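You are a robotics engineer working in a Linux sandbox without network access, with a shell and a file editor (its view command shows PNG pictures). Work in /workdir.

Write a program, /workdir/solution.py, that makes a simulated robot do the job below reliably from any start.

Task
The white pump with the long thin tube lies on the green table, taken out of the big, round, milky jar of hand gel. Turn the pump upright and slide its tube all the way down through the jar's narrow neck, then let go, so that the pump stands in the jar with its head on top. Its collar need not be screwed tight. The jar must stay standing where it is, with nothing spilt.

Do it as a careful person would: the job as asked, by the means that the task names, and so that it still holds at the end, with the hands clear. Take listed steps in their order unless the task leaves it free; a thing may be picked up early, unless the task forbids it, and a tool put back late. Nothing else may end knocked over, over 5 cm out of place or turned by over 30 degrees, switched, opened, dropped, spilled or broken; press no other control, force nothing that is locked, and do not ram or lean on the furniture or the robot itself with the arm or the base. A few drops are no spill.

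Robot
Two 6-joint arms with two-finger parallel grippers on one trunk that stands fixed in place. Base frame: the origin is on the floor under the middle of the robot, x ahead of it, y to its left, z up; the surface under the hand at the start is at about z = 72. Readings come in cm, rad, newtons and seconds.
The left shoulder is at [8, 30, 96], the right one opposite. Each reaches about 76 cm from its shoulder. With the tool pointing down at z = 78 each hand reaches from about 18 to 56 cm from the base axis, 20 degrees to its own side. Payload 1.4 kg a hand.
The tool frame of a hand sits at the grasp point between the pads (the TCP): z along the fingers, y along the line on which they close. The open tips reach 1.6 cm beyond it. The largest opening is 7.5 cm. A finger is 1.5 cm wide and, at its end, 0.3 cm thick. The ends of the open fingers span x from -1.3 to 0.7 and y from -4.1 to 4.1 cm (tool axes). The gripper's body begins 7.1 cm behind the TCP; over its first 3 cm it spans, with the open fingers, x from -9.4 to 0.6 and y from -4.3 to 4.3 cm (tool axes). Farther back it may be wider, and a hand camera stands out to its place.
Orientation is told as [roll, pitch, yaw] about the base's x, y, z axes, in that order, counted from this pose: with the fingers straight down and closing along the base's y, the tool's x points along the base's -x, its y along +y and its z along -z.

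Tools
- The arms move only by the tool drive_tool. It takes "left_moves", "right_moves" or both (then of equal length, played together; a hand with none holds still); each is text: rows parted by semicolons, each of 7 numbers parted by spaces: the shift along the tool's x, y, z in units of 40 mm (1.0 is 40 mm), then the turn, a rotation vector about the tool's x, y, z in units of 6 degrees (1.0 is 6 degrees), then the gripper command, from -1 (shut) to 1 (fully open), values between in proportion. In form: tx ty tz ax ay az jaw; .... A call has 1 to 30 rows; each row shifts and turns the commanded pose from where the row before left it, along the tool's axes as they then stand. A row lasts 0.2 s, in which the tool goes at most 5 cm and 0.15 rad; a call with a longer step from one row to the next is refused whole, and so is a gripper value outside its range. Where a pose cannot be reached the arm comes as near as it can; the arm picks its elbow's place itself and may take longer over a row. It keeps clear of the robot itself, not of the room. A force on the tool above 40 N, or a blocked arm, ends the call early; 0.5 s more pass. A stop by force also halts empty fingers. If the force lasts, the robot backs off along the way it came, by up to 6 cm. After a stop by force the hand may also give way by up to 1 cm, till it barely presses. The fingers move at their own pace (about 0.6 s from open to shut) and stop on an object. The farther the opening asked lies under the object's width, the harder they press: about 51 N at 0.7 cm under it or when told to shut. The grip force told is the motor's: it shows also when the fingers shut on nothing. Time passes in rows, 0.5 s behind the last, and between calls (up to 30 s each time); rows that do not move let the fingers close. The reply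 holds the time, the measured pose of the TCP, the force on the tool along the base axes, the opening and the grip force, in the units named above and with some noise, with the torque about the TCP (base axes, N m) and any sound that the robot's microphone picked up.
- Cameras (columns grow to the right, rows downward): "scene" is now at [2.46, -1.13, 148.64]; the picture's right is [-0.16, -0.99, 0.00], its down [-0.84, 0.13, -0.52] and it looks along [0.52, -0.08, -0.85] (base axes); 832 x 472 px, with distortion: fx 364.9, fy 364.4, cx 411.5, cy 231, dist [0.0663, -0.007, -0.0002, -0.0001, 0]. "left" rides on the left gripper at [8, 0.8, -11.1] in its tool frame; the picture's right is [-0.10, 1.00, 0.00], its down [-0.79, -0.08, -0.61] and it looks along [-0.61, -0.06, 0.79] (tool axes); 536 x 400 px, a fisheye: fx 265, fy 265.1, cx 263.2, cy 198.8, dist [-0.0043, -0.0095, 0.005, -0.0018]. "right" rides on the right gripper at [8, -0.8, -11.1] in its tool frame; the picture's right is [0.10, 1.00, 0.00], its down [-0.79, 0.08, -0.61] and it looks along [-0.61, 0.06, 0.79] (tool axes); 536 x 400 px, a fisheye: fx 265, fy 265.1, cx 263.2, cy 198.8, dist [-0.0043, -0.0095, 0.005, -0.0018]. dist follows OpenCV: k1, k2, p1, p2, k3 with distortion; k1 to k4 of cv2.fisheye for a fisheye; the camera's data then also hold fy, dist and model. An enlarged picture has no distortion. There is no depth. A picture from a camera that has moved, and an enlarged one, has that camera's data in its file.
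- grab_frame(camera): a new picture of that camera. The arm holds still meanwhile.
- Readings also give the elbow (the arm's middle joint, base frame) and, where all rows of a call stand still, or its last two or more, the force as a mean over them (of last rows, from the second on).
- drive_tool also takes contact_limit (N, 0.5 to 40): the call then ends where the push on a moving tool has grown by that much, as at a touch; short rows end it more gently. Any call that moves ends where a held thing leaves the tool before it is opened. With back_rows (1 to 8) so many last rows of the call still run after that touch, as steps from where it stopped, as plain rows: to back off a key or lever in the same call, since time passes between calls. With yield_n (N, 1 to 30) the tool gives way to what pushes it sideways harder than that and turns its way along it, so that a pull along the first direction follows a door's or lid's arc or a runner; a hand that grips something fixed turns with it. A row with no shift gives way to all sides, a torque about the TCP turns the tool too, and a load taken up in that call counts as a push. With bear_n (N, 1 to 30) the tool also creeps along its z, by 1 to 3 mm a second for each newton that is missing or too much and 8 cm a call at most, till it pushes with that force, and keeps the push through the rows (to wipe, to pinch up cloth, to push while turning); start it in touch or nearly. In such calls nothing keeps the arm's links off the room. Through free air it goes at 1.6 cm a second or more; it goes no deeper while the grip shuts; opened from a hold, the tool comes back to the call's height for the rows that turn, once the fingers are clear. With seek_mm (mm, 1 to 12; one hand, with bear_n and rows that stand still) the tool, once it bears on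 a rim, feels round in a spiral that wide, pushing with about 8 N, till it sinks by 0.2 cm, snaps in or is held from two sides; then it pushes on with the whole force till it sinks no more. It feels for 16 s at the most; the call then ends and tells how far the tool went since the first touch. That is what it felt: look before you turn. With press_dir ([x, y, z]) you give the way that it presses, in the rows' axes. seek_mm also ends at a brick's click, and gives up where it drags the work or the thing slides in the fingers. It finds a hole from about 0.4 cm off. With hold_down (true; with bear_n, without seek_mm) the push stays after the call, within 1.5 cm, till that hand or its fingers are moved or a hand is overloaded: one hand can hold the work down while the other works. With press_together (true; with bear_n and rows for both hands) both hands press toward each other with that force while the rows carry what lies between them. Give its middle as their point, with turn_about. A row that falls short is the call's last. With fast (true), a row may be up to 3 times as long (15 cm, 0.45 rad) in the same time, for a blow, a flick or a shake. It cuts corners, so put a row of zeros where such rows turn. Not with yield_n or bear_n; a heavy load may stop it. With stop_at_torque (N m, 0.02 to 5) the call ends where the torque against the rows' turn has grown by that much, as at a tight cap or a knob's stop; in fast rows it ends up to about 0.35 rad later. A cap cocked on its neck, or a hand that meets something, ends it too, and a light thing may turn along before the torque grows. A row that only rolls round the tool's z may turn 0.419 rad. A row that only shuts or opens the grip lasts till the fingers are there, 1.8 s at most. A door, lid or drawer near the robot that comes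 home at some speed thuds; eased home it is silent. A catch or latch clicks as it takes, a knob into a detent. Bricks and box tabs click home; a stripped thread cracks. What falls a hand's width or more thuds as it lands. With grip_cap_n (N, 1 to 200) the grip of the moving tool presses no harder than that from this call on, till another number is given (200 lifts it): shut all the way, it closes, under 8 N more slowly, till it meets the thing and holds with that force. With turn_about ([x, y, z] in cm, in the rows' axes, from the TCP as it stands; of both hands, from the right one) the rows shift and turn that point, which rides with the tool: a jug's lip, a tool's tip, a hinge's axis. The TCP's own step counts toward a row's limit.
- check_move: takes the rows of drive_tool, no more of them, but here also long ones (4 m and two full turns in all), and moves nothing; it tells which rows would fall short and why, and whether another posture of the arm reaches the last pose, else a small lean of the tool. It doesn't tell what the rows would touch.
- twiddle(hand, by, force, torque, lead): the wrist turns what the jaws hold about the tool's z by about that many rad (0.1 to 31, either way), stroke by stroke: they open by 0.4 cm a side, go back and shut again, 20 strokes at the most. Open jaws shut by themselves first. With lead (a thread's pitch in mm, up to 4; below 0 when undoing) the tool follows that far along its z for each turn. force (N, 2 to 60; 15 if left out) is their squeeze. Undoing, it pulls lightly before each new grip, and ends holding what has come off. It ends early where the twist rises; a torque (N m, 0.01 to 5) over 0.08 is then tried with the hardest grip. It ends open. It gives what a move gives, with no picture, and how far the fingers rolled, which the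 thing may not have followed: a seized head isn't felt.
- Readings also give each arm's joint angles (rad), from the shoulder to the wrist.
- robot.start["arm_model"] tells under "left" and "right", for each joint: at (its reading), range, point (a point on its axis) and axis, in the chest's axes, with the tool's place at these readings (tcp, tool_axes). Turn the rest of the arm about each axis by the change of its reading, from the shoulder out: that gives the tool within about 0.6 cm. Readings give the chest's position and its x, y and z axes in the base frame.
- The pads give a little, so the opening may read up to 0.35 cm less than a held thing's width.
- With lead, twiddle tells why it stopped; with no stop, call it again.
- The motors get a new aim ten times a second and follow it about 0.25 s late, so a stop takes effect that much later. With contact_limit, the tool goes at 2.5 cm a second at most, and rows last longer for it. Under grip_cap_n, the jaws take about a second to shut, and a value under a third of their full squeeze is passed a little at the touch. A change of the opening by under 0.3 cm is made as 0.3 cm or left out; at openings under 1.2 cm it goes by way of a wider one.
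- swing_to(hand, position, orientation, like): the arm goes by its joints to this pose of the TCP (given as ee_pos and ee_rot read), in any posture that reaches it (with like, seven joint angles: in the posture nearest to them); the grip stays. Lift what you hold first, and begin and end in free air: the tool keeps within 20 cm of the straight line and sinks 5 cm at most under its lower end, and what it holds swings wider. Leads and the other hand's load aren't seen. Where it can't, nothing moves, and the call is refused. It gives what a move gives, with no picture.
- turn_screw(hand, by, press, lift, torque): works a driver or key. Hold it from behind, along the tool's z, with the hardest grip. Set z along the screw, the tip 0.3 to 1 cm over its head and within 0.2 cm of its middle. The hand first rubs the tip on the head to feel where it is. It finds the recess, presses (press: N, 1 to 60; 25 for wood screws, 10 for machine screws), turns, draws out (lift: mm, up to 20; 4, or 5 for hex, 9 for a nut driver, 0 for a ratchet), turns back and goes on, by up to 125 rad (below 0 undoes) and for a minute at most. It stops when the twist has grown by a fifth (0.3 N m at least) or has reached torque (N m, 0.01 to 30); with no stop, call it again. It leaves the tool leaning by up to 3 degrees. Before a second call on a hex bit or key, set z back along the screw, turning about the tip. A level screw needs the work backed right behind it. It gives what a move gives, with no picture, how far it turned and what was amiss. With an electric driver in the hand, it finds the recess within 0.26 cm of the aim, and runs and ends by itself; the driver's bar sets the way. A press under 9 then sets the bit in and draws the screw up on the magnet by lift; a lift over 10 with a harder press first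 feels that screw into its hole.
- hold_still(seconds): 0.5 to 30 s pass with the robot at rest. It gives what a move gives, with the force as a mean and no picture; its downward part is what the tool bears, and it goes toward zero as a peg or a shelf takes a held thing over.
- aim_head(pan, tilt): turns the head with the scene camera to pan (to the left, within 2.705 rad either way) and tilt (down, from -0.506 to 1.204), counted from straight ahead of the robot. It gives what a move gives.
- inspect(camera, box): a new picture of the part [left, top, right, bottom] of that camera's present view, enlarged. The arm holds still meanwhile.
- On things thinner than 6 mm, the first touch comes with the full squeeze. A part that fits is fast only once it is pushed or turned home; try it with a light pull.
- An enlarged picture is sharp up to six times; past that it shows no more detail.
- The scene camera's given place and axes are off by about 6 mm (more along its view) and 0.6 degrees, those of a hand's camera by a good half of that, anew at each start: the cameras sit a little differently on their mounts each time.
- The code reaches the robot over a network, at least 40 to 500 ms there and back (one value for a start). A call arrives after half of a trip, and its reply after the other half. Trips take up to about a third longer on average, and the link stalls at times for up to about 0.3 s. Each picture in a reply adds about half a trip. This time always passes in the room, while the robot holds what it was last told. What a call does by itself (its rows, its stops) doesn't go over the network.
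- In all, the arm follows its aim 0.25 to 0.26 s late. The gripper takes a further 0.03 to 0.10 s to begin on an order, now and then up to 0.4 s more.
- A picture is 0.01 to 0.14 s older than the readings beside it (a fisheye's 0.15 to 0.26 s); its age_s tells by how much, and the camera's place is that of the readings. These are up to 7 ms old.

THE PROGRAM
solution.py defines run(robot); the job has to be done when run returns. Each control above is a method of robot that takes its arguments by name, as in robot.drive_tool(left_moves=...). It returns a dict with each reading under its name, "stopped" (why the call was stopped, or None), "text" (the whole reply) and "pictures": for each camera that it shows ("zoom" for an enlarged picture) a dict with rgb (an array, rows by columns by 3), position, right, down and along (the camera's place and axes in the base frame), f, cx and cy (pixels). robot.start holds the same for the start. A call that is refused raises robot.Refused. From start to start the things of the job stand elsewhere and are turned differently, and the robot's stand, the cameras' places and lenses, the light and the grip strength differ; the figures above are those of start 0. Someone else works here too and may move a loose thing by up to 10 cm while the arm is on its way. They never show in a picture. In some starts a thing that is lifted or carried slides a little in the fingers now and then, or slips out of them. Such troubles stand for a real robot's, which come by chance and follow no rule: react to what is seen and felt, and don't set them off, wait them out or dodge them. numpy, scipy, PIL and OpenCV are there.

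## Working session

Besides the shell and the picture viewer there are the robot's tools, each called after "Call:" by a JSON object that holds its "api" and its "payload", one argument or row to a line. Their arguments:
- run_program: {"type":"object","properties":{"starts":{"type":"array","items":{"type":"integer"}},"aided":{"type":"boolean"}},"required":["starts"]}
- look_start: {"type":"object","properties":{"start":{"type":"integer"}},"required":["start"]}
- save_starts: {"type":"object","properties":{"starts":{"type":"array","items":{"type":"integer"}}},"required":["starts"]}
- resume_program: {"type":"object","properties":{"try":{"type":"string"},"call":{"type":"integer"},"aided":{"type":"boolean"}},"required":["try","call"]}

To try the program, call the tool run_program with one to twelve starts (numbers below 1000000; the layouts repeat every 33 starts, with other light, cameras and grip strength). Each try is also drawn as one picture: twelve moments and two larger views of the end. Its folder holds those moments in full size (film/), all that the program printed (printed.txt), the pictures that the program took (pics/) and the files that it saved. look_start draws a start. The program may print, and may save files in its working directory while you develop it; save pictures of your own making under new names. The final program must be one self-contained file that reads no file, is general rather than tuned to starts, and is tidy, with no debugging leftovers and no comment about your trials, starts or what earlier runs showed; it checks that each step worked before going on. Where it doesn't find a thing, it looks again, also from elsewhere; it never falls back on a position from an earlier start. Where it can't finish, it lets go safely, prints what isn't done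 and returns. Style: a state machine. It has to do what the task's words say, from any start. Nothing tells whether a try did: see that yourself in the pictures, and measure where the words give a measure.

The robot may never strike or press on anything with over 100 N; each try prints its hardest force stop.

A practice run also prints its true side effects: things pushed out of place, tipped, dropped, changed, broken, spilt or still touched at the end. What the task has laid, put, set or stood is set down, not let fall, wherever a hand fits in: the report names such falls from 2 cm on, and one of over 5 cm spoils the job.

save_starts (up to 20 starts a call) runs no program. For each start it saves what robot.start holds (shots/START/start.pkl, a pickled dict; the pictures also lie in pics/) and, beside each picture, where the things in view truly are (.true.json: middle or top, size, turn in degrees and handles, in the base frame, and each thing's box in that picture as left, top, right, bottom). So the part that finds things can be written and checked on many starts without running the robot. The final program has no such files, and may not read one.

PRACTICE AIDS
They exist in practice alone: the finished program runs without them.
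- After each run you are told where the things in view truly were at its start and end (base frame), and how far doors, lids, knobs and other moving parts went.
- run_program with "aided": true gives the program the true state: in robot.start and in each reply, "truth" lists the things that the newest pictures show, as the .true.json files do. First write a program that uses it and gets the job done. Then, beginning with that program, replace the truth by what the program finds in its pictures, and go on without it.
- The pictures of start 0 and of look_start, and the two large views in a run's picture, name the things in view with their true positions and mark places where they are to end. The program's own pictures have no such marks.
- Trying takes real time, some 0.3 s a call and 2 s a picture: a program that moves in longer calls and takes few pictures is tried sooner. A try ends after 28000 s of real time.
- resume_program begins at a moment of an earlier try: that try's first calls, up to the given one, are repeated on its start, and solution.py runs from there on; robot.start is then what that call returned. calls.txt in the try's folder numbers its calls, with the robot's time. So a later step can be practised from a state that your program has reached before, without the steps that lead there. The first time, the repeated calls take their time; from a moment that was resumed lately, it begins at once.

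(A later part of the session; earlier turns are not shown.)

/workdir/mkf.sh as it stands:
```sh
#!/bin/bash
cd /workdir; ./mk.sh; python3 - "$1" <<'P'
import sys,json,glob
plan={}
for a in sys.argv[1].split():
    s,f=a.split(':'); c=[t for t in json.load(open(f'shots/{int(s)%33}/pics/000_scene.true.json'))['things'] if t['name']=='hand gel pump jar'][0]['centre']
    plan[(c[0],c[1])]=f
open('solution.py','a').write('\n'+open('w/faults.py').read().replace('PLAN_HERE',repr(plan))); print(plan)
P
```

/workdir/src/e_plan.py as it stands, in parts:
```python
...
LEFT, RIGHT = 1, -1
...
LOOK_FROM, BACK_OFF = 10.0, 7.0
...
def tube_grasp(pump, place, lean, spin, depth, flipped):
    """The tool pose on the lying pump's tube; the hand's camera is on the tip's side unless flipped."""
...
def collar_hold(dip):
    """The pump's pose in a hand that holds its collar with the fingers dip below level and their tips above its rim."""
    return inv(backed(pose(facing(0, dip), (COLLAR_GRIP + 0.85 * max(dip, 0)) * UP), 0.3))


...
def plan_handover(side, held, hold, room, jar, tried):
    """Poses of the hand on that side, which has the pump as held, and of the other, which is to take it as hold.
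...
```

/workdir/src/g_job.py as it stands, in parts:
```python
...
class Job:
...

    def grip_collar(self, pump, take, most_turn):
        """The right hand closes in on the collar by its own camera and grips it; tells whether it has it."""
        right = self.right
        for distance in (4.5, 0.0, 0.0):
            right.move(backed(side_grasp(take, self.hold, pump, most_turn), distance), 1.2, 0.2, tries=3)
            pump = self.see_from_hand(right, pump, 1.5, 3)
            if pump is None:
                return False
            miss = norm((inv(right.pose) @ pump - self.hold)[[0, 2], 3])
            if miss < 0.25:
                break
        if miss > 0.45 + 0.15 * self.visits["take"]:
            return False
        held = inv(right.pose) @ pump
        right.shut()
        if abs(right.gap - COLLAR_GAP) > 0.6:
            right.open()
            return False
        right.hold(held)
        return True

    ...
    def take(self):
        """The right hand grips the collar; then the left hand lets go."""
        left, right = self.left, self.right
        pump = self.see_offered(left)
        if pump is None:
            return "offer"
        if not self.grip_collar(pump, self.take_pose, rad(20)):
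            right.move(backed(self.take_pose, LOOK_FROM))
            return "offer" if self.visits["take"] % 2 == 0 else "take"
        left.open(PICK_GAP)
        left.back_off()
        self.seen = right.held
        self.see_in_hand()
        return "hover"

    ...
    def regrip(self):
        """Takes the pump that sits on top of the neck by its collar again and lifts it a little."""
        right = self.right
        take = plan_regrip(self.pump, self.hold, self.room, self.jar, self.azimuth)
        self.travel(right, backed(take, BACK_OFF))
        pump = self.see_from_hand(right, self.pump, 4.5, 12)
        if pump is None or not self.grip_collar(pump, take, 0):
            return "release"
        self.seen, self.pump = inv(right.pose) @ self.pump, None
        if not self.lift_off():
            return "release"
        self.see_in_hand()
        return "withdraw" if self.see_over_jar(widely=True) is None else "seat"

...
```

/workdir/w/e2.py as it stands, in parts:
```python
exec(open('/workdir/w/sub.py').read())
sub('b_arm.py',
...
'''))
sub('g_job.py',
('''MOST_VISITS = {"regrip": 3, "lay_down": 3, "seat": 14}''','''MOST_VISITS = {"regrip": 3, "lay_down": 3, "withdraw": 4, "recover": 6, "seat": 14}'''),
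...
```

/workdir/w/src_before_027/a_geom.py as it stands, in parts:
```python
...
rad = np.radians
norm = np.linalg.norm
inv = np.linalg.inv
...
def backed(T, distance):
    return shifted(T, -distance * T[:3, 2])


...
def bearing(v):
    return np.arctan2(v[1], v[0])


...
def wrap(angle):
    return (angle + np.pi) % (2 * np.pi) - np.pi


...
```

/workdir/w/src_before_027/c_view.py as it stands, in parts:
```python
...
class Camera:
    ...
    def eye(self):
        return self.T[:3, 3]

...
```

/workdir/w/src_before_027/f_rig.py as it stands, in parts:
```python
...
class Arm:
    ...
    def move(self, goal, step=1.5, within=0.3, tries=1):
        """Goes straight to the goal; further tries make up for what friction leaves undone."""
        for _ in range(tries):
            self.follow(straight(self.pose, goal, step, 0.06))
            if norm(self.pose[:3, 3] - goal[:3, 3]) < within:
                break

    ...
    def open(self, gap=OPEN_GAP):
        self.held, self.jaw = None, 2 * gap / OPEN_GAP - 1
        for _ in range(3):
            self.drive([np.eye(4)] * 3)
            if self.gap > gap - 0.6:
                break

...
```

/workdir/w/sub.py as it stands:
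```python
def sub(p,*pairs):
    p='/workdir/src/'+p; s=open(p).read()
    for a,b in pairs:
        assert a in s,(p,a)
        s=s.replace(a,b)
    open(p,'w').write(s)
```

```bash
cd /workdir && python3 - <<'E'
exec(open('w/sub.py').read())
sub('g_job.py',('''norm((inv(right.pose) @ pump - self.hold)[[0, 2], 3])''','''norm((inv(right.pose) @ pump - self.hold)[:3, 3] * [1, 0.5, 1])'''))
E
cat >> w/t17.py <<'E'
    for tried in ([],[np.eye(4)]):
      for dip in (5,30):
        o=[]
        for pl,le in ((-8.5,20),(-11,0),(-11,20),(-13.5,35),(-11,50)):
            h=inv(tube_grasp(P,pl,rad(le),0,0.2,False))@P; p=plan_handover(LEFT,h,collar_hold(rad(dip)),room,Je,tried)
            o.append('-' if p is None else '%.0f'%np.degrees(wrap(bearing(p[1][:3,2])-bearing(p[0][:3,2]))%(2*np.pi)))
        print('  apart',len(tried),dip,o)
E
python3 w/t17.py 026_start11 026_start3; cat w/faults.py
```

```text
026_start11 [ 66.58 -14.77]
   collar-40 0 -0.8 -11.1 [ 56.  -6. 116.] [0.14 0.38 0.91] d 1.7/10.6 0.9s
   collar15 0 -0.3 -11.1 [ 51.   0. 106.] [ 0. -0.  1.] d 2.0/13.3 1.1s
   collar60 0 0.5 -11.1 [ 46. -12. 106.] [-0.12 -0.17  0.98] d 2.1/7.6 0.3s
   tube (-11, 0, 0, False) 3 -11.0 -16.7 None 3.4s
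   tube (-11, 25, 0, False) 3 -10.9 -16.7 None 3.1s
   tube (-8.5, 40, 30, False) 5 -8.4 -16.7 None 5.0s
   tube (-16.5, 20, -30, False) 0 -16.4 -11.1 [ 56. -12. 116.] [0.37 0.53 0.77] d 2.0/9.0 1.0s
   tube (-11, 20, 0, True) 3 -11.1 -16.7 None 0.5s
  forward dip 5 ['-', '-', '1.9', '3.7', '4.0', '-', '0.7', '3.7', '5.5', '5.7', '-', '2.8', '7.3', '7.1', '6.9']
  apart 0 5 ['130', '140', '115', '89', '101']
  apart 0 30 ['129', '140', '125', '121', '131']
  apart 1 5 ['145', '140', '130', '89', '101']
  apart 1 30 ['148', '155', '137', '121', '131']
026_start3 [ 54.22 -18.51]
   collar-40 0 -0.8 -11.1 [ 56.   0. 116.] [0.14 0.38 0.91] d 1.0/7.2 1.1s
   collar15 0 -0.3 -11.1 [ 46.   0. 111.] [ 0. -0.  1.] d 2.0/12.3 1.5s
   collar60 0 0.5 -11.1 [ 46.  -6. 106.] [-0.07 -0.2   0.98] d 2.3/9.3 0.4s
   tube (-11, 0, 0, False) 3 -11.0 -16.7 None 4.6s
   tube (-11, 25, 0, False) 3 -10.9 -16.7 None 3.7s
   tube (-8.5, 40, 30, False) 5 -8.4 -16.7 None 5.3s
   tube (-16.5, 20, -30, False) 0 -16.4 -11.1 [ 56. -12. 116.] [0.64 0.53 0.56] d 1.5/7.8 1.0s
   tube (-11, 20, 0, True) 3 -11.1 -16.7 None 0.6s
  forward dip 5 ['-', '-', '1.9', '3.7', '4.0', '-', '0.7', '3.7', '5.8', '5.7', '-', '2.8', '7.4', '7.3', '6.9']
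  apart 0 5 ['120', '140', '120', '101', '113']
  apart 0 30 ['112', '120', '125', '127', '131']
  apart 1 5 ['145', '140', '130', '101', '113']
  apart 1 30 ['148', '153', '133', '127', '131']

# ---- fault injection, development only
PLAN=PLAN_HERE
_step2=Job.step
def drop(job,arm):
    j=arm.jaw; arm.jaw=0.9; arm.drive([np.eye(4)]*4); arm.jaw=j; arm.drive([np.eye(4)]*4); say('  FAULT dropped from',arm.name,arm.pose[:3,3])
def step2(self,state):
    if 'fault' not in CUR or CUR.get('fjob') is not self:
        c=[t for t in self.rig.robot.start['truth'] if t['name']=='hand gel pump jar'][0]['centre']
        k=min(PLAN,key=lambda k:np.hypot(k[0]-c[0],k[1]-c[1])); CUR['fault']=PLAN[k]; CUR['fjob']=self; print('FAULT',PLAN[k])
    if state=='hand_back' or self.visits['survey']==0: CUR['noleft']=False
    f=CUR['fault']; first=self.visits[state]==0
    if first:
        if f=='slipL' and state=='take': drop(self,self.left)
        if f=='slipL0' and state=='offer': drop(self,self.left)
        if f=='slipR' and state=='hover': drop(self,self.right)
        if f in('slipNeck','loopNeck') and state=='lower': drop(self,self.right)
        if f=='slipHover' and state=='aim': drop(self,self.right)
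        if f=='pump8' and state=='pick': self.pump=shifted(self.pump,np.array([-5,6.,0]))
        if f=='pump4' and state=='pick': self.pump=turned(shifted(self.pump,np.array([-2.5,3.,0])),turn(UP*0.3),self.pump[:3,3])
        if f=='jar3' and state=='offer': self.jar=shifted(self.jar,np.array([-2,2.2,0]))
        if f=='jar8' and state=='offer': self.jar=shifted(self.jar,np.array([2,7.5,0]))
        if f=='unseated' and state=='seat':
            self.visits['seat']+=1; self.right.move(at_neck(self.seen,self.jar,self.azimuth,0,0.7,0.2,0),tries=3); return 'release'
        if f=='pullseated' and state=='release' and self.visits['withdraw']==0: state='withdraw'
        if f=='search' and state=='pick' and self.visits['search']==0: self.pump=None; state='search'
        if f=='pickR' and state=='offer' and self.visits['lay_down']==0: state='lay_down'; CUR['noleft']=True
        if f=='stuckR' and state=='hover': raise Stuck('test')
        if f=='stuckL' and state=='take': raise Stuck('test')
        if f=='stuckNeck' and state=='seat': raise Stuck('test')
        if f=='withdraw' and state=='seat' and self.visits['withdraw']==0: state='withdraw'
        if f=='layR' and state=='hover' and self.visits['hand_back']==0: state='hand_back'
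    if f.startswith('miss') and state=='seat' and self.visits['seat']<int(f[4:]):
        self.seen=inv(self.right.pose)@shifted(self.right.pose@self.seen,-0.0*UP); g=Job.feel_along; Job.feel_along=lambda s,st:None
        try: return _step2(self,state)
        finally: Job.feel_along=g
    return _step2(self,state)
Job.step=step2


_pp=plan_pick
def plan_pick(side,*a,**k):
    if side==LEFT and CUR.get('noleft') and any(_pp(RIGHT,*a[:3],fl,True) for fl in (False,True)): return None
    return _pp(side,*a,**k)
```

```bash
cd /workdir && python3 - <<'E'
exec(open('w/sub.py').read())
sub('g_job.py',
('def grip_collar(self, pump, take, most_turn):','def grip_collar(self, pump, take, most_turn, most_miss):'),
('''        if miss > 0.45 + 0.15 * self.visits["take"]:''','''        if miss > most_miss:'''),
('''self.take_pose, rad(20)):
            right.move(backed(self.take_pose, LOOK_FROM))
            return "offer" if self.visits["take"] % 2 == 0 else "take"''','''self.take_pose, rad(20), min(0.3 + 0.35 * self.visits["take"], 1.3)):
            right.move(backed(self.take_pose, LOOK_FROM))
            return "offer"'''),
('self.grip_collar(pump, take, 0):','self.grip_collar(pump, take, 0, 0.7):'))
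E
./mkf.sh "3:none 5:none 8:none 29:none 2:none 0:none 19:none 11:pickR 20:pickR 7:slipR 15:unseated 24:slipHover"
```

```text
1660 solution.py
{(55.6, -18.2): 'none', (59.8, -8.1): 'none', (56.1, -8.6): 'none', (52.7, -4.7): 'none', (57.9, -1.8): 'none', (50.3, -5.2): 'none', (49.1, -2.8): 'none', (65.8, -14.8): 'pickR', (71.3, -11.3): 'pickR', (66.3, -10.0): 'slipR', (69.8, -14.2): 'unseated', (61.9, -8.8): 'slipHover'}
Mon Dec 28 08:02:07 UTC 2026
```

Call:
{"api": "run_program", "payload": {
  "starts": [3,5,8,29,2,0,19,11,20,7,15,24],
  "aided": true
}}

```text
start 3: the program ran to its end; ended at 122 s after 86 calls; force stops 0; side effects: none; picture: runs/027_start3/film.png
truly, at the start (base frame, cm): pump collar middle [60.1, 11.4, 75.9], turned 78.0 degrees; hand gel pump jar middle [55.6, -18.2, 81.8], turned -83.0 degrees; measuring jug middle [40.3, -33.2, 79.2], turned -105.0 degrees; sixth empty oval bottle press disc middle [42.4, -52.3, 88.2], turned to 0.0 degrees (shut 0.0, open 22.0); white cap middle [42.4, -52.3, 86.8], turned 65.0 degrees; spray bottle middle [28.3, -11.3, 85.5], turned 135.0 degrees; empty oval bottle middle [42.4, -52.3, 79.7], turned 65.0 degrees; funnel middle [20.5, -43.1, 76.4], turned 165.0 degrees; fourth empty oval bottle press disc middle [48.4, -58.3, 88.2], turned to 0.0 degrees (shut 0.0, open 22.0); white cap middle [48.4, -58.3, 86.8], turned 51.0 degrees; empty oval bottle middle [48.4, -58.3, 79.7], turned 51.0 degrees; empty oval bottle middle [35.4, -59.4, 79.7], turned 58.0 degrees; kitchen scale middle [66.5, -43.8, 72.9], turned 45.0 degrees; hand gel spout middle [69.0, 22.1, 72.8], turned to -0.0 degrees (shut -180.0, open 180.0); empty oval bottle middle [41.4, -65.4, 79.7],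 turned 44.0 degrees; second empty oval bottle press disc middle [54.4, -64.3, 88.2], turned to -0.0 degrees (shut 0.0, open 22.0)
truly, at the end (base frame, cm): pump collar middle [55.2, -18.5, 82.9], turned 116.0 degrees; hand gel pump jar middle [55.2, -18.5, 81.8], turned -85.0 degrees; sixth empty oval bottle press disc middle [42.4, -52.3, 88.2], turned to 0.0 degrees (shut 0.0, open 22.0); white cap middle [42.4, -52.3, 86.8], turned 65.0 degrees; hand gel pump middle [55.2, -18.5, 96.2], slid to -0.0 (shut 0.0, open 2.5); fifth empty oval bottle press disc middle [35.4, -59.4, 88.2], turned to -0.0 degrees (shut 0.0, open 22.0); fourth empty oval bottle press disc middle [48.4, -58.3, 88.2], turned to 0.0 degrees (shut 0.0, open 22.0); hand gel spout middle [59.4, -16.5, 96.4], turned to -0.1 degrees (shut -180.0, open 180.0); white cap middle [35.4, -59.4, 86.8], turned 58.0 degrees; white cap middle [48.4, -58.3, 86.8], turned 51.0 degrees; third empty oval bottle press disc middle [41.4, -65.4, 88.2], turned to 0.0 degrees (shut 0.0, open 22.0); measuring jug middle [40.3, -33.2, 79.2], turned -105.0 degrees; white cap middle [41.4, -65.4, 86.8], turned 44.0 degrees; empty oval bottle middle [42.4, -52.3, 79.7], turned 65.0 degrees; second empty oval bottle press disc middle [54.4, -64.3, 88.2], turned to -0.0 degrees (shut 0.0, open 22.0); white cap middle [54.4, -64.3, 86.8], turned 37.0 degrees
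truly, parts that move: sixth empty oval bottle press disc turns from 0 (shut) to 22 (open) degrees: 0 at the start, 0 to 0 on the way, 0 at the end; fourth empty oval bottle press disc turns from 0 (shut) to 22 (open) degrees: 0 at the start, 0 to 0 on the way, 0 at the end; hand gel spout turns from -180 (shut) to 180 (open) degrees: -0 at the start, -0.1 to -0 on the way, -0.1 at the end; second empty oval bottle press disc turns from 0 (shut) to 22 (open) degrees: -0 at the start, -0 to -0 on the way, -0 at the end; first empty oval bottle press disc turns from 0 (shut) to 22 (open) degrees: -0 at the start, -0 to -0 on the way, -0 at the end; fifth empty oval bottle press disc turns from 0 (shut) to 22 (open) degrees: -0 at the start, -0 to -0 on the way, -0 at the end; third empty oval bottle press disc turns from 0 (shut) to 22 (open) degrees: 0 at the start, 0 to 0 on the way, 0 at the end; hand gel pump slides from 0 (shut) to 25 (open) mm: -0 at the start, -0 to -0 on the way, -0 at the end
FAULT none
Done: the pump stands in the jar.
survey pick offer take hover aim lower seat release check

start 5: the program ran to its end; ended at 112 s after 86 calls; force stops 0; side effects: none; picture: runs/027_start5/film.png
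truly, at the start (base frame, cm): pump collar middle [67.5, 11.7, 75.9], turned 78.0 degrees; hand gel pump jar middle [59.8, -8.1, 81.8], turned -81.0 degrees; measuring jug middle [47.4, -33.2, 79.2], turned -105.0 degrees; spray bottle trigger middle [37.9, -13.9, 94.5], turned to -0.0 degrees (shut 0.0, open 20.0); spray bottle middle [35.4, -11.3, 85.5], turned 135.0 degrees; funnel middle [27.6, -43.1, 76.4], turned 165.0 degrees; sixth empty oval bottle press disc middle [49.5, -52.3, 88.2], turned to 0.0 degrees (shut 0.0, open 22.0); white cap middle [49.5, -52.3, 86.8], turned 65.0 degrees; empty oval bottle middle [49.5, -52.3, 79.7], turned 65.0 degrees; fifth empty oval bottle press disc middle [42.4, -59.4, 88.2], turned to -0.0 degrees (shut 0.0, open 22.0); white cap middle [42.4, -59.4, 86.8], turned 58.0 degrees; empty oval bottle middle [42.4, -59.4, 79.7], turned 58.0 degrees; fourth empty oval bottle press disc middle [55.5, -58.3, 88.2], turned to 0.0 degrees (shut 0.0, open 22.0); white cap middle [55.5, -58.3, 86.8], turned 51.0 degrees; empty oval bottle middle [55.5, -58.3, 79.7], turned 51.0 degrees; third empty oval bottle press disc middle [48.4, -65.4, 88.2], turned to 0.0 degrees (shut 0.0, open 22.0)
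truly, at the end (base frame, cm): pump collar middle [59.4, -8.4, 82.9], turned 130.0 degrees; hand gel pump jar middle [59.4, -8.4, 81.8], turned -83.0 degrees; sixth empty oval bottle press disc middle [49.5, -52.3, 88.2], turned to 0.0 degrees (shut 0.0, open 22.0); white cap middle [49.5, -52.3, 86.8], turned 65.0 degrees; spray bottle trigger middle [37.9, -13.9, 94.5], turned to -0.0 degrees (shut 0.0, open 20.0); fifth empty oval bottle press disc middle [42.4, -59.4, 88.2], turned to -0.0 degrees (shut 0.0, open 22.0); white cap middle [42.4, -59.4, 86.8], turned 58.0 degrees; fourth empty oval bottle press disc middle [55.5, -58.3, 88.2], turned to 0.0 degrees (shut 0.0, open 22.0); white cap middle [55.5, -58.3, 86.8], turned 51.0 degrees; third empty oval bottle press disc middle [48.4, -65.4, 88.2], turned to 0.0 degrees (shut 0.0, open 22.0); white cap middle [48.4, -65.4, 86.8], turned 44.0 degrees; measuring jug middle [47.4, -33.2, 79.2], turned -105.0 degrees; empty oval bottle middle [49.5, -52.3, 79.7], turned 65.0 degrees; hand gel pump middle [59.4, -8.4, 96.2], slid to -0.0 (shut 0.0, open 2.5); empty oval bottle middle [42.4, -59.4, 79.7], turned 58.0 degrees; second empty oval bottle press disc middle [61.5, -64.3, 88.2], turned to -0.0 degrees (shut 0.0, open 22.0)
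truly, parts that move: spray bottle trigger turns from 0 (shut) to 20 (open) degrees: -0 at the start, -0 to -0 on the way, -0 at the end; sixth empty oval bottle press disc turns from 0 (shut) to 22 (open) degrees: 0 at the start, 0 to 0 on the way, 0 at the end; fifth empty oval bottle press disc turns from 0 (shut) to 22 (open) degrees: -0 at the start, -0 to -0 on the way, -0 at the end; fourth empty oval bottle press disc turns from 0 (shut) to 22 (open) degrees: 0 at the start, 0 to 0 on the way, 0 at the end; third empty oval bottle press disc turns from 0 (shut) to 22 (open) degrees: 0 at the start, 0 to 0 on the way, 0 at the end; second empty oval bottle press disc turns from 0 (shut) to 22 (open) degrees: -0 at the start, -0 to -0 on the way, -0 at the end; hand gel spout turns from -180 (shut) to 180 (open) degrees: -0 at the start, -0 to -0 on the way, 0 at the end; hand gel pump slides from 0 (shut) to 25 (open) mm: -0 at the start, -0 to -0 on the way, -0 at the end
FAULT none
Done: the pump stands in the jar.
survey pick offer take hover aim lower seat release check

start 8: the program ran to its end; ended at 125 s after 85 calls; force stops 1, the hardest at 40 N; side effects: none; picture: runs/027_start8/film.png
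truly, at the start (base frame, cm): pump collar middle [67.6, 11.5, 75.9], turned 78.0 degrees; hand gel pump jar middle [56.1, -8.6, 81.8], turned -169.0 degrees; measuring jug middle [47.4, -33.2, 79.2], turned -105.0 degrees; spray bottle trigger middle [37.9, -13.9, 94.5], turned to -0.0 degrees (shut 0.0, open 20.0); spray bottle middle [35.4, -11.3, 85.5], turned 135.0 degrees; funnel middle [27.6, -43.1, 76.4], turned 165.0 degrees; sixth empty oval bottle press disc middle [49.5, -52.3, 88.2], turned to 0.0 degrees (shut 0.0, open 22.0); white cap middle [49.5, -52.3, 86.8], turned 65.0 degrees; empty oval bottle middle [49.5, -52.3, 79.7], turned 65.0 degrees; fifth empty oval bottle press disc middle [42.4, -59.4, 88.2], turned to -0.0 degrees (shut 0.0, open 22.0); white cap middle [42.4, -59.4, 86.8], turned 58.0 degrees; empty oval bottle middle [42.4, -59.4, 79.7], turned 58.0 degrees; fourth empty oval bottle press disc middle [55.5, -58.3, 88.2], turned to 0.0 degrees (shut 0.0, open 22.0); white cap middle [55.5, -58.3, 86.8], turned 51.0 degrees; empty oval bottle middle [55.5, -58.3, 79.7], turned 51.0 degrees; third empty oval bottle press disc middle [48.4, -65.4, 88.2], turned to 0.0 degrees (shut 0.0, open 22.0)
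truly, at the end (base frame, cm): pump collar middle [56.0, -8.7, 82.9], turned 147.0 degrees; hand gel pump jar middle [56.0, -8.7, 81.8], turned -169.0 degrees; sixth empty oval bottle press disc middle [49.5, -52.3, 88.2], turned to 0.0 degrees (shut 0.0, open 22.0); white cap middle [49.5, -52.3, 86.8], turned 65.0 degrees; spray bottle trigger middle [37.9, -13.9, 94.5], turned to -0.0 degrees (shut 0.0, open 20.0); fifth empty oval bottle press disc middle [42.4, -59.4, 88.2], turned to -0.0 degrees (shut 0.0, open 22.0); white cap middle [42.4, -59.4, 86.8], turned 58.0 degrees; fourth empty oval bottle press disc middle [55.5, -58.3, 88.2], turned to 0.0 degrees (shut 0.0, open 22.0); white cap middle [55.5, -58.3, 86.8], turned 51.0 degrees; third empty oval bottle press disc middle [48.4, -65.4, 88.2], turned to 0.0 degrees (shut 0.0, open 22.0); measuring jug middle [47.4, -33.2, 79.2], turned -105.0 degrees; white cap middle [48.4, -65.4, 86.8], turned 44.0 degrees; hand gel pump middle [56.0, -8.7, 96.2], slid to -0.0 (shut 0.0, open 2.5); empty oval bottle middle [49.5, -52.3, 79.7], turned 65.0 degrees; empty oval bottle middle [42.4, -59.4, 79.7], turned 58.0 degrees; second empty oval bottle press disc middle [61.5, -64.3, 88.2], turned to -0.0 degrees (shut 0.0, open 22.0)
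truly, parts that move: spray bottle trigger turns from 0 (shut) to 20 (open) degrees: -0 at the start, -0 to -0 on the way, -0 at the end; sixth empty oval bottle press disc turns from 0 (shut) to 22 (open) degrees: 0 at the start, 0 to 0 on the way, 0 at the end; fifth empty oval bottle press disc turns from 0 (shut) to 22 (open) degrees: -0 at the start, -0 to -0 on the way, -0 at the end; fourth empty oval bottle press disc turns from 0 (shut) to 22 (open) degrees: 0 at the start, 0 to 0 on the way, 0 at the end; third empty oval bottle press disc turns from 0 (shut) to 22 (open) degrees: 0 at the start, 0 to 0 on the way, 0 at the end; second empty oval bottle press disc turns from 0 (shut) to 22 (open) degrees: -0 at the start, -0 to -0 on the way, -0 at the end; hand gel spout turns from -180 (shut) to 180 (open) degrees: -0 at the start, -0 to -0 on the way, 0 at the end; hand gel pump slides from 0 (shut) to 25 (open) mm: -0 at the start, -0 to -0 on the way, -0 at the end
FAULT none
Done: the pump stands in the jar.
survey pick offer take hover aim lower seat release check

start 29: the program ran to its end; ended at 123 s after 88 calls; force stops 0; side effects: none; picture: runs/027_start29/film.png
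truly, at the start (base frame, cm): pump collar middle [67.2, 11.4, 75.9], turned 78.0 degrees; hand gel pump jar middle [52.7, -4.7, 81.8], turned -142.0 degrees; measuring jug middle [47.4, -33.2, 79.2], turned -105.0 degrees; spray bottle trigger middle [37.9, -13.9, 94.5], turned to -0.0 degrees (shut 0.0, open 20.0); spray bottle middle [35.4, -11.3, 85.5], turned 135.0 degrees; funnel middle [27.6, -43.1, 76.4], turned 165.0 degrees; sixth empty oval bottle press disc middle [49.5, -52.3, 88.2], turned to 0.0 degrees (shut 0.0, open 22.0); white cap middle [49.5, -52.3, 86.8], turned 65.0 degrees; empty oval bottle middle [49.5, -52.3, 79.7], turned 65.0 degrees; white cap middle [42.4, -59.4, 86.8], turned 58.0 degrees; empty oval bottle middle [42.4, -59.4, 79.7], turned 58.0 degrees; fourth empty oval bottle press disc middle [55.5, -58.3, 88.2], turned to 0.0 degrees (shut 0.0, open 22.0); white cap middle [55.5, -58.3, 86.8], turned 51.0 degrees; empty oval bottle middle [55.5, -58.3, 79.7], turned 51.0 degrees; white cap middle [48.4, -65.4, 86.8], turned 44.0 degrees; empty oval bottle middle [48.4, -65.4, 79.7], turned 44.0 degrees
truly, at the end (base frame, cm): pump collar middle [52.2, -4.8, 82.9], turned 165.0 degrees; hand gel pump jar middle [52.2, -4.8, 81.8], turned -145.0 degrees; sixth empty oval bottle press disc middle [49.5, -52.3, 88.2], turned to 0.0 degrees (shut 0.0, open 22.0); white cap middle [49.5, -52.3, 86.8], turned 65.0 degrees; spray bottle trigger middle [37.9, -13.9, 94.5], turned to -0.0 degrees (shut 0.0, open 20.0); fifth empty oval bottle press disc middle [42.4, -59.4, 88.2], turned to -0.0 degrees (shut 0.0, open 22.0); white cap middle [42.4, -59.4, 86.8], turned 58.0 degrees; fourth empty oval bottle press disc middle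 [55.5, -58.3, 88.2], turned to 0.0 degrees (shut 0.0, open 22.0); white cap middle [55.5, -58.3, 86.8], turned 51.0 degrees; third empty oval bottle press disc middle [48.4, -65.4, 88.2], turned to 0.0 degrees (shut 0.0, open 22.0); white cap middle [48.4, -65.4, 86.8], turned 44.0 degrees; measuring jug middle [47.4, -33.2, 79.2], turned -105.0 degrees; empty oval bottle middle [49.5, -52.3, 79.7], turned 65.0 degrees; hand gel pump middle [52.2, -4.8, 96.2], slid to -0.0 (shut 0.0, open 2.5); empty oval bottle middle [42.4, -59.4, 79.7], turned 58.0 degrees
truly, parts that move: spray bottle trigger turns from 0 (shut) to 20 (open) degrees: -0 at the start, -0 to -0 on the way, -0 at the end; sixth empty oval bottle press disc turns from 0 (shut) to 22 (open) degrees: 0 at the start, 0 to 0 on the way, 0 at the end; fourth empty oval bottle press disc turns from 0 (shut) to 22 (open) degrees: 0 at the start, 0 to 0 on the way, 0 at the end; second empty oval bottle press disc turns from 0 (shut) to 22 (open) degrees: -0 at the start, -0 to -0 on the way, -0 at the end; fifth empty oval bottle press disc turns from 0 (shut) to 22 (open) degrees: -0 at the start, -0 to -0 on the way, -0 at the end; third empty oval bottle press disc turns from 0 (shut) to 22 (open) degrees: 0 at the start, 0 to 0 on the way, 0 at the end; hand gel spout turns from -180 (shut) to 180 (open) degrees: -0 at the start, -0 to -0 on the way, -0 at the end; hand gel pump slides from 0 (shut) to 25 (open) mm: -0 at the start, -0 to -0 on the way, -0 at the end
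FAULT none
Done: the pump stands in the jar.
survey pick offer take hover aim lower seat release check

start 2: the program ran to its end; ended at 114 s after 85 calls; force stops 0; side effects: none; picture: runs/027_start2/film.png
truly, at the start (base frame, cm): pump collar middle [60.4, 11.8, 75.9], turned 77.0 degrees; hand gel pump jar middle [57.9, -1.8, 81.8], turned -127.0 degrees; measuring jug middle [40.3, -33.2, 79.2], turned -105.0 degrees; sixth empty oval bottle press disc middle [42.4, -52.3, 88.2], turned to 0.0 degrees (shut 0.0, open 22.0); white cap middle [42.4, -52.3, 86.8], turned 65.0 degrees; spray bottle middle [28.3, -11.3, 85.5], turned 135.0 degrees; empty oval bottle middle [42.4, -52.3, 79.7], turned 65.0 degrees; funnel middle [20.5, -43.1, 76.4], turned 165.0 degrees; fourth empty oval bottle press disc middle [48.4, -58.3, 88.2], turned to 0.0 degrees (shut 0.0, open 22.0); white cap middle [48.4, -58.3, 86.8], turned 51.0 degrees; empty oval bottle middle [35.4, -59.4, 79.7], turned 58.0 degrees; empty oval bottle middle [48.4, -58.3, 79.7], turned 51.0 degrees; kitchen scale middle [66.5, -43.8, 72.9], turned 45.0 degrees; hand gel spout middle [69.4, 22.3, 72.8], turned to -0.0 degrees (shut -180.0, open 180.0); empty oval bottle middle [41.4, -65.4, 79.7], turned 44.0 degrees; second empty oval bottle press disc middle [54.4, -64.3, 88.2], turned to -0.0 degrees (shut 0.0, open 22.0)
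truly, at the end (base frame, cm): pump collar middle [57.5, -1.9, 82.9], turned 124.0 degrees; hand gel pump jar middle [57.5, -1.9, 81.8], turned -125.0 degrees; sixth empty oval bottle press disc middle [42.4, -52.3, 88.2], turned to 0.0 degrees (shut 0.0, open 22.0); white cap middle [42.4, -52.3, 86.8], turned 65.0 degrees; fifth empty oval bottle press disc middle [35.4, -59.4, 88.2], turned to -0.0 degrees (shut 0.0, open 22.0); fourth empty oval bottle press disc middle [48.4, -58.3, 88.2], turned to 0.0 degrees (shut 0.0, open 22.0); white cap middle [35.4, -59.4, 86.8], turned 58.0 degrees; white cap middle [48.4, -58.3, 86.8], turned 51.0 degrees; third empty oval bottle press disc middle [41.4, -65.4, 88.2], turned to 0.0 degrees (shut 0.0, open 22.0); white cap middle [41.4, -65.4, 86.8], turned 44.0 degrees; measuring jug middle [40.3, -33.2, 79.2], turned -105.0 degrees; second empty oval bottle press disc middle [54.4, -64.3, 88.2], turned to -0.0 degrees (shut 0.0, open 22.0); empty oval bottle middle [42.4, -52.3, 79.7], turned 65.0 degrees; white cap middle [54.4, -64.3, 86.8], turned 37.0 degrees
truly, parts that move: sixth empty oval bottle press disc turns from 0 (shut) to 22 (open) degrees: 0 at the start, 0 to 0 on the way, 0 at the end; fourth empty oval bottle press disc turns from 0 (shut) to 22 (open) degrees: 0 at the start, 0 to 0 on the way, 0 at the end; hand gel spout turns from -180 (shut) to 180 (open) degrees: -0 at the start, -0.1 to -0 on the way, -0.1 at the end; second empty oval bottle press disc turns from 0 (shut) to 22 (open) degrees: -0 at the start, -0 to -0 on the way, -0 at the end; fifth empty oval bottle press disc turns from 0 (shut) to 22 (open) degrees: -0 at the start, -0 to -0 on the way, -0 at the end; third empty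 oval bottle press disc turns from 0 (shut) to 22 (open) degrees: 0 at the start, 0 to 0 on the way, 0 at the end; hand gel pump slides from 0 (shut) to 25 (open) mm: -0 at the start, -0 to -0 on the way, -0 at the end
FAULT none
Done: the pump stands in the jar.
survey pick offer take hover aim lower seat release check

start 0: the program ran to its end; ended at 110 s after 89 calls; force stops 0; side effects: none; picture: runs/027_start0/film.png
truly, at the start (base frame, cm): pump collar middle [63.6, 8.1, 75.9], turned 77.0 degrees; hand gel pump jar middle [50.3, -5.2, 81.8], turned 22.0 degrees; measuring jug middle [43.8, -36.8, 79.2], turned -105.0 degrees; spray bottle trigger middle [34.4, -17.4, 94.5], turned to -0.0 degrees (shut 0.0, open 20.0); spray bottle middle [31.8, -14.8, 85.5], turned 135.0 degrees; funnel middle [24.0, -46.7, 76.4], turned 165.0 degrees; sixth empty oval bottle press disc middle [46.0, -55.9, 88.2], turned to 0.0 degrees (shut 0.0, open 22.0); white cap middle [46.0, -55.9, 86.8], turned 65.0 degrees; empty oval bottle middle [46.0, -55.9, 79.7], turned 65.0 degrees; empty oval bottle middle [38.9, -62.9, 79.7], turned 58.0 degrees; fourth empty oval bottle press disc middle [52.0, -61.9, 88.2], turned to 0.0 degrees (shut 0.0, open 22.0); white cap middle [52.0, -61.9, 86.8], turned 51.0 degrees; empty oval bottle middle [52.0, -61.9, 79.7], turned 51.0 degrees; kitchen scale middle [70.0, -47.4, 72.9], turned 45.0 degrees; hand gel spout middle [72.7, 18.6, 72.8], turned to -0.0 degrees (shut -180.0, open 180.0); empty oval bottle middle [44.9, -68.9, 79.7], turned 44.0 degrees
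truly, at the end (base frame, cm): pump collar middle [50.0, -5.4, 82.9], turned 157.0 degrees; hand gel pump jar middle [49.9, -5.5, 81.8], turned 22.0 degrees; spray bottle trigger middle [34.4, -17.4, 94.5], turned to -0.0 degrees (shut 0.0, open 20.0); sixth empty oval bottle press disc middle [46.0, -55.9, 88.2], turned to 0.0 degrees (shut 0.0, open 22.0); white cap middle [46.0, -55.9, 86.8], turned 65.0 degrees; fifth empty oval bottle press disc middle [38.9, -62.9, 88.2], turned to -0.0 degrees (shut 0.0, open 22.0); white cap middle [38.9, -62.9, 86.8], turned 58.0 degrees; fourth empty oval bottle press disc middle [52.0, -61.9, 88.2], turned to 0.0 degrees (shut 0.0, open 22.0); white cap middle [52.0, -61.9, 86.8], turned 51.0 degrees; measuring jug middle [43.8, -36.8, 79.2], turned -105.0 degrees; third empty oval bottle press disc middle [44.9, -68.9, 88.2], turned to 0.0 degrees (shut 0.0, open 22.0); hand gel pump middle [50.0, -5.4, 96.2], slid to -0.0 (shut 0.0, open 2.5); white cap middle [44.9, -68.9, 86.8], turned 44.0 degrees; empty oval bottle middle [46.0, -55.9, 79.7], turned 65.0 degrees
truly, parts that move: spray bottle trigger turns from 0 (shut) to 20 (open) degrees: -0 at the start, -0 to -0 on the way, -0 at the end; sixth empty oval bottle press disc turns from 0 (shut) to 22 (open) degrees: 0 at the start, 0 to 0 on the way, 0 at the end; fourth empty oval bottle press disc turns from 0 (shut) to 22 (open) degrees: 0 at the start, 0 to 0 on the way, 0 at the end; hand gel spout turns from -180 (shut) to 180 (open) degrees: -0 at the start, -0 to 0.1 on the way, 0.1 at the end; second empty oval bottle press disc turns from 0 (shut) to 22 (open) degrees: -0 at the start, -0 to -0 on the way, -0 at the end; fifth empty oval bottle press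 disc turns from 0 (shut) to 22 (open) degrees: -0 at the start, -0 to -0 on the way, -0 at the end; third empty oval bottle press disc turns from 0 (shut) to 22 (open) degrees: 0 at the start, 0 to 0 on the way, 0 at the end; hand gel pump slides from 0 (shut) to 25 (open) mm: -0 at the start, -0 to -0 on the way, -0 at the end
FAULT none
Done: the pump stands in the jar.
survey pick offer take hover aim lower seat release check

start 19: the program ran to its end; ended at 149 s after 104 calls; force stops 0; side effects: none; picture: runs/027_start19/film.png
truly, at the start (base frame, cm): pump collar middle [63.9, 8.2, 75.9], turned 77.0 degrees; hand gel pump jar middle [49.1, -2.8, 81.8], turned 116.0 degrees; measuring jug middle [43.8, -36.8, 79.2], turned -105.0 degrees; spray bottle trigger middle [34.4, -17.4, 94.5], turned to -0.0 degrees (shut 0.0, open 20.0); spray bottle middle [31.8, -14.8, 85.5], turned 135.0 degrees; sixth empty oval bottle press disc middle [46.0, -55.9, 88.2], turned to 0.0 degrees (shut 0.0, open 22.0); white cap middle [46.0, -55.9, 86.8], turned 65.0 degrees; funnel middle [24.0, -46.7, 76.4], turned 165.0 degrees; empty oval bottle middle [46.0, -55.9, 79.7], turned 65.0 degrees; fourth empty oval bottle press disc middle [52.0, -61.9, 88.2], turned to 0.0 degrees (shut 0.0, open 22.0); white cap middle [52.0, -61.9, 86.8], turned 51.0 degrees; empty oval bottle middle [38.9, -62.9, 79.7], turned 58.0 degrees; empty oval bottle middle [52.0, -61.9, 79.7], turned 51.0 degrees; kitchen scale middle [70.0, -47.4, 72.9], turned 45.0 degrees; hand gel spout middle [72.9, 18.8, 72.8], turned to -0.0 degrees (shut -180.0, open 180.0); empty oval bottle middle [44.9, -68.9, 79.7], turned 44.0 degrees
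truly, at the end (base frame, cm): pump collar middle [48.9, -3.0, 82.9], turned -39.0 degrees; hand gel pump jar middle [48.9, -3.0, 81.8], turned 116.0 degrees; spray bottle trigger middle [34.4, -17.4, 94.5], turned to -0.0 degrees (shut 0.0, open 20.0); sixth empty oval bottle press disc middle [46.0, -55.9, 88.2], turned to 0.0 degrees (shut 0.0, open 22.0); white cap middle [46.0, -55.9, 86.8], turned 65.0 degrees; fifth empty oval bottle press disc middle [38.9, -62.9, 88.2], turned to -0.0 degrees (shut 0.0, open 22.0); white cap middle [38.9, -62.9, 86.8], turned 58.0 degrees; fourth empty oval bottle press disc middle [52.0, -61.9, 88.2], turned to 0.0 degrees (shut 0.0, open 22.0); white cap middle [52.0, -61.9, 86.8], turned 51.0 degrees; measuring jug middle [43.8, -36.8, 79.2], turned -105.0 degrees; hand gel spout middle [45.9, -6.6, 96.4], turned to -0.1 degrees (shut -180.0, open 180.0); third empty oval bottle press disc middle [44.9, -68.9, 88.2], turned to 0.0 degrees (shut 0.0, open 22.0); empty oval bottle middle [46.0, -55.9, 79.7], turned 65.0 degrees; white cap middle [44.9, -68.9, 86.8], turned 44.0 degrees; hand gel pump middle [48.9, -3.0, 96.2], slid to -0.0 (shut 0.0, open 2.5)
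truly, parts that move: spray bottle trigger turns from 0 (shut) to 20 (open) degrees: -0 at the start, -0 to -0 on the way, -0 at the end; sixth empty oval bottle press disc turns from 0 (shut) to 22 (open) degrees: 0 at the start, 0 to 0 on the way, 0 at the end; fourth empty oval bottle press disc turns from 0 (shut) to 22 (open) degrees: 0 at the start, 0 to 0 on the way, 0 at the end; hand gel spout turns from -180 (shut) to 180 (open) degrees: -0 at the start, -0.1 to -0 on the way, -0.1 at the end; second empty oval bottle press disc turns from 0 (shut) to 22 (open) degrees: -0 at the start, -0 to -0 on the way, -0 at the end; fifth empty oval bottle press disc turns from 0 (shut) to 22 (open) degrees: -0 at the start, -0 to -0 on the way, -0 at the end; third empty oval bottle press disc turns from 0 (shut) to 22 (open) degrees: 0 at the start, 0 to 0 on the way, 0 at the end; hand gel pump slides from 0 (shut) to 25 (open) mm: -0 at the start, -0 to -0 on the way, -0 at the end
FAULT none
Done: the pump stands in the jar.
survey pick offer take offer take hover aim lower seat release check

start 11: the program ran to its end; ended at 170 s after 124 calls; force stops 0; side effects: none; picture: runs/027_start11/film.png
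truly, at the start (base frame, cm): pump collar middle [60.4, 11.7, 75.9], turned 78.0 degrees; hand gel pump jar middle [65.8, -14.8, 81.8], turned 31.0 degrees; measuring jug middle [40.3, -33.2, 79.2], turned -105.0 degrees; sixth empty oval bottle press disc middle [42.4, -52.3, 88.2], turned to 0.0 degrees (shut 0.0, open 22.0); white cap middle [42.4, -52.3, 86.8], turned 65.0 degrees; spray bottle middle [28.3, -11.3, 85.5], turned 135.0 degrees; empty oval bottle middle [42.4, -52.3, 79.7], turned 65.0 degrees; funnel middle [20.5, -43.1, 76.4], turned 165.0 degrees; fourth empty oval bottle press disc middle [48.4, -58.3, 88.2], turned to 0.0 degrees (shut 0.0, open 22.0); white cap middle [48.4, -58.3, 86.8], turned 51.0 degrees; white cap middle [35.4, -59.4, 86.8], turned 58.0 degrees; empty oval bottle middle [48.4, -58.3, 79.7], turned 51.0 degrees; empty oval bottle middle [35.4, -59.4, 79.7], turned 58.0 degrees; kitchen scale middle [66.5, -43.8, 72.9], turned 45.0 degrees; hand gel spout middle [69.3, 22.4, 72.8], turned to -0.0 degrees (shut -180.0, open 180.0); white cap middle [41.4, -65.4, 86.8], turned 44.0 degrees
truly, at the end (base frame, cm): pump collar middle [66.0, -14.8, 82.9], turned 135.0 degrees; hand gel pump jar middle [66.0, -14.8, 81.8], turned 34.0 degrees; sixth empty oval bottle press disc middle [42.4, -52.3, 88.2], turned to 0.0 degrees (shut 0.0, open 22.0); white cap middle [42.4, -52.3, 86.8], turned 65.0 degrees; fifth empty oval bottle press disc middle [35.4, -59.4, 88.2], turned to -0.0 degrees (shut 0.0, open 22.0); fourth empty oval bottle press disc middle [48.4, -58.3, 88.2], turned to 0.0 degrees (shut 0.0, open 22.0); white cap middle [35.4, -59.4, 86.8], turned 58.0 degrees; white cap middle [48.4, -58.3, 86.8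], turned 51.0 degrees; third empty oval bottle press disc middle [41.4, -65.4, 88.2], turned to 0.0 degrees (shut 0.0, open 22.0); white cap middle [41.4, -65.4, 86.8], turned 44.0 degrees; measuring jug middle [40.3, -33.2, 79.2], turned -105.0 degrees; empty oval bottle middle [42.4, -52.3, 79.7], turned 65.0 degrees; second empty oval bottle press disc middle [54.4, -64.3, 88.2], turned to -0.0 degrees (shut 0.0, open 22.0); white cap middle [54.4, -64.3, 86.8], turned 37.0 degrees; hand gel pump middle [66.0, -14.8, 96.2], slid to -0.0 (shut 0.0, open 2.5); empty oval bottle middle [35.4, -59.4, 79.7], turned 58.0 degrees
truly, parts that move: sixth empty oval bottle press disc turns from 0 (shut) to 22 (open) degrees: 0 at the start, 0 to 0 on the way, 0 at the end; fourth empty oval bottle press disc turns from 0 (shut) to 22 (open) degrees: 0 at the start, 0 to 0 on the way, 0 at the end; hand gel spout turns from -180 (shut) to 180 (open) degrees: -0 at the start, -0.1 to -0 on the way, -0.1 at the end; second empty oval bottle press disc turns from 0 (shut) to 22 (open) degrees: -0 at the start, -0 to -0 on the way, -0 at the end; fifth empty oval bottle press disc turns from 0 (shut) to 22 (open) degrees: -0 at the start, -0 to -0 on the way, -0 at the end; third empty oval bottle press disc turns from 0 (shut) to 22 (open) degrees: 0 at the start, 0 to 0 on the way, 0 at the end; hand gel pump slides from 0 (shut) to 25 (open) mm: -0 at the start, -0 to -0 on the way, -0 at the end; kitchen scale tare button slides from 0 (shut) to 2 (open) mm: -0 at the start, -0 to -0 on the way, -0 at the end
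FAULT pickR
Done: the pump stands in the jar.
survey pick lay_down survey pick hand_back offer take hover aim lower seat release check

start 20: the program ran to its end; ended at 263 s after 134 calls; force stops 0; side effects: none; picture: runs/027_start20/film.png
truly, at the start (base frame, cm): pump collar middle [59.9, 11.7, 75.9], turned 76.0 degrees; hand gel pump jar middle [71.3, -11.3, 81.8], turned -31.0 degrees; measuring jug middle [40.3, -33.2, 79.2], turned -105.0 degrees; sixth empty oval bottle press disc middle [42.4, -52.3, 88.2], turned to 0.0 degrees (shut 0.0, open 22.0); white cap middle [42.4, -52.3, 86.8], turned 65.0 degrees; spray bottle middle [28.3, -11.3, 85.5], turned 135.0 degrees; empty oval bottle middle [42.4, -52.3, 79.7], turned 65.0 degrees; funnel middle [20.5, -43.1, 76.4], turned 165.0 degrees; fourth empty oval bottle press disc middle [48.4, -58.3, 88.2], turned to 0.0 degrees (shut 0.0, open 22.0); white cap middle [48.4, -58.3, 86.8], turned 51.0 degrees; empty oval bottle middle [35.4, -59.4, 79.7], turned 58.0 degrees; empty oval bottle middle [48.4, -58.3, 79.7], turned 51.0 degrees; kitchen scale middle [66.5, -43.8, 72.9], turned 45.0 degrees; hand gel spout middle [69.2, 22.2, 72.8], turned to -0.0 degrees (shut -180.0, open 180.0); empty oval bottle middle [41.4, -65.4, 79.7], turned 44.0 degrees; hand gel pump middle [71.3, 18.1, 73.7], slid to -0.0 (shut 0.0, open 2.5)
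truly, at the end (base frame, cm): pump collar middle [41.1, 10.1, 75.8], turned 64.0 degrees; hand gel pump jar middle [71.3, -11.3, 81.8], turned -31.0 degrees; sixth empty oval bottle press disc middle [42.4, -52.3, 88.2], turned to 0.0 degrees (shut 0.0, open 22.0); white cap middle [42.4, -52.3, 86.8], turned 65.0 degrees; fifth empty oval bottle press disc middle [35.4, -59.4, 88.2], turned to -0.0 degrees (shut 0.0, open 22.0); fourth empty oval bottle press disc middle [48.4, -58.3, 88.2], turned to 0.0 degrees (shut 0.0, open 22.0); white cap middle [35.4, -59.4, 86.8], turned 58.0 degrees; white cap middle [48.4, -58.3, 86.8], turned 51.0 degrees; third empty oval bottle press disc middle [41.4, -65.4, 88.2], turned to 0.0 degrees (shut 0.0, open 22.0); white cap middle [41.4, -65.4, 86.8], turned 44.0 degrees; measuring jug middle [40.3, -33.2, 79.2], turned -105.0 degrees; empty oval bottle middle [42.4, -52.3, 79.7], turned 65.0 degrees; second empty oval bottle press disc middle [54.4, -64.3, 88.2], turned to -0.0 degrees (shut 0.0, open 22.0); white cap middle [54.4, -64.3, 86.8], turned 37.0 degrees
truly, parts that move: sixth empty oval bottle press disc turns from 0 (shut) to 22 (open) degrees: 0 at the start, 0 to 0 on the way, 0 at the end; fourth empty oval bottle press disc turns from 0 (shut) to 22 (open) degrees: 0 at the start, 0 to 0 on the way, 0 at the end; hand gel spout turns from -180 (shut) to 180 (open) degrees: -0 at the start, -0 to -0 on the way, -0 at the end; hand gel pump slides from 0 (shut) to 25 (open) mm: -0 at the start, -0 to -0 on the way, -0 at the end; second empty oval bottle press disc turns from 0 (shut) to 22 (open) degrees: -0 at the start, -0 to -0 on the way, -0 at the end; fifth empty oval bottle press disc turns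 from 0 (shut) to 22 (open) degrees: -0 at the start, -0 to -0 on the way, -0 at the end; third empty oval bottle press disc turns from 0 (shut) to 22 (open) degrees: 0 at the start, 0 to 0 on the way, 0 at the end
FAULT pickR
Not done: the pump is not known to stand in the jar, as the step 'hand_back' was needed too often.
survey pick lay_down survey pick hand_back hand_back hand_back hand_back hand_back hand_back

start 7: the program ran to its end; ended at 403 s after 267 calls; force stops 0; side effects: none; picture: runs/027_start7/film.png
truly, at the start (base frame, cm): pump collar middle [60.4, 11.7, 75.9], turned 78.0 degrees; hand gel pump jar middle [66.3, -10.0, 81.8], turned -177.0 degrees; measuring jug middle [40.3, -33.2, 79.2], turned -105.0 degrees; sixth empty oval bottle press disc middle [42.4, -52.3, 88.2], turned to 0.0 degrees (shut 0.0, open 22.0); white cap middle [42.4, -52.3, 86.8], turned 65.0 degrees; spray bottle middle [28.3, -11.3, 85.5], turned 135.0 degrees; empty oval bottle middle [42.4, -52.3, 79.7], turned 65.0 degrees; funnel middle [20.5, -43.1, 76.4], turned 165.0 degrees; fourth empty oval bottle press disc middle [48.4, -58.3, 88.2], turned to 0.0 degrees (shut 0.0, open 22.0); white cap middle [48.4, -58.3, 86.8], turned 51.0 degrees; empty oval bottle middle [35.4, -59.4, 79.7], turned 58.0 degrees; empty oval bottle middle [48.4, -58.3, 79.7], turned 51.0 degrees; kitchen scale middle [66.5, -43.8, 72.9], turned 45.0 degrees; hand gel spout middle [69.4, 22.4, 72.8], turned to -0.0 degrees (shut -180.0, open 180.0); white cap middle [41.4, -65.4, 86.8], turned 44.0 degrees; empty oval bottle middle [41.4, -65.4, 79.7], turned 44.0 degrees
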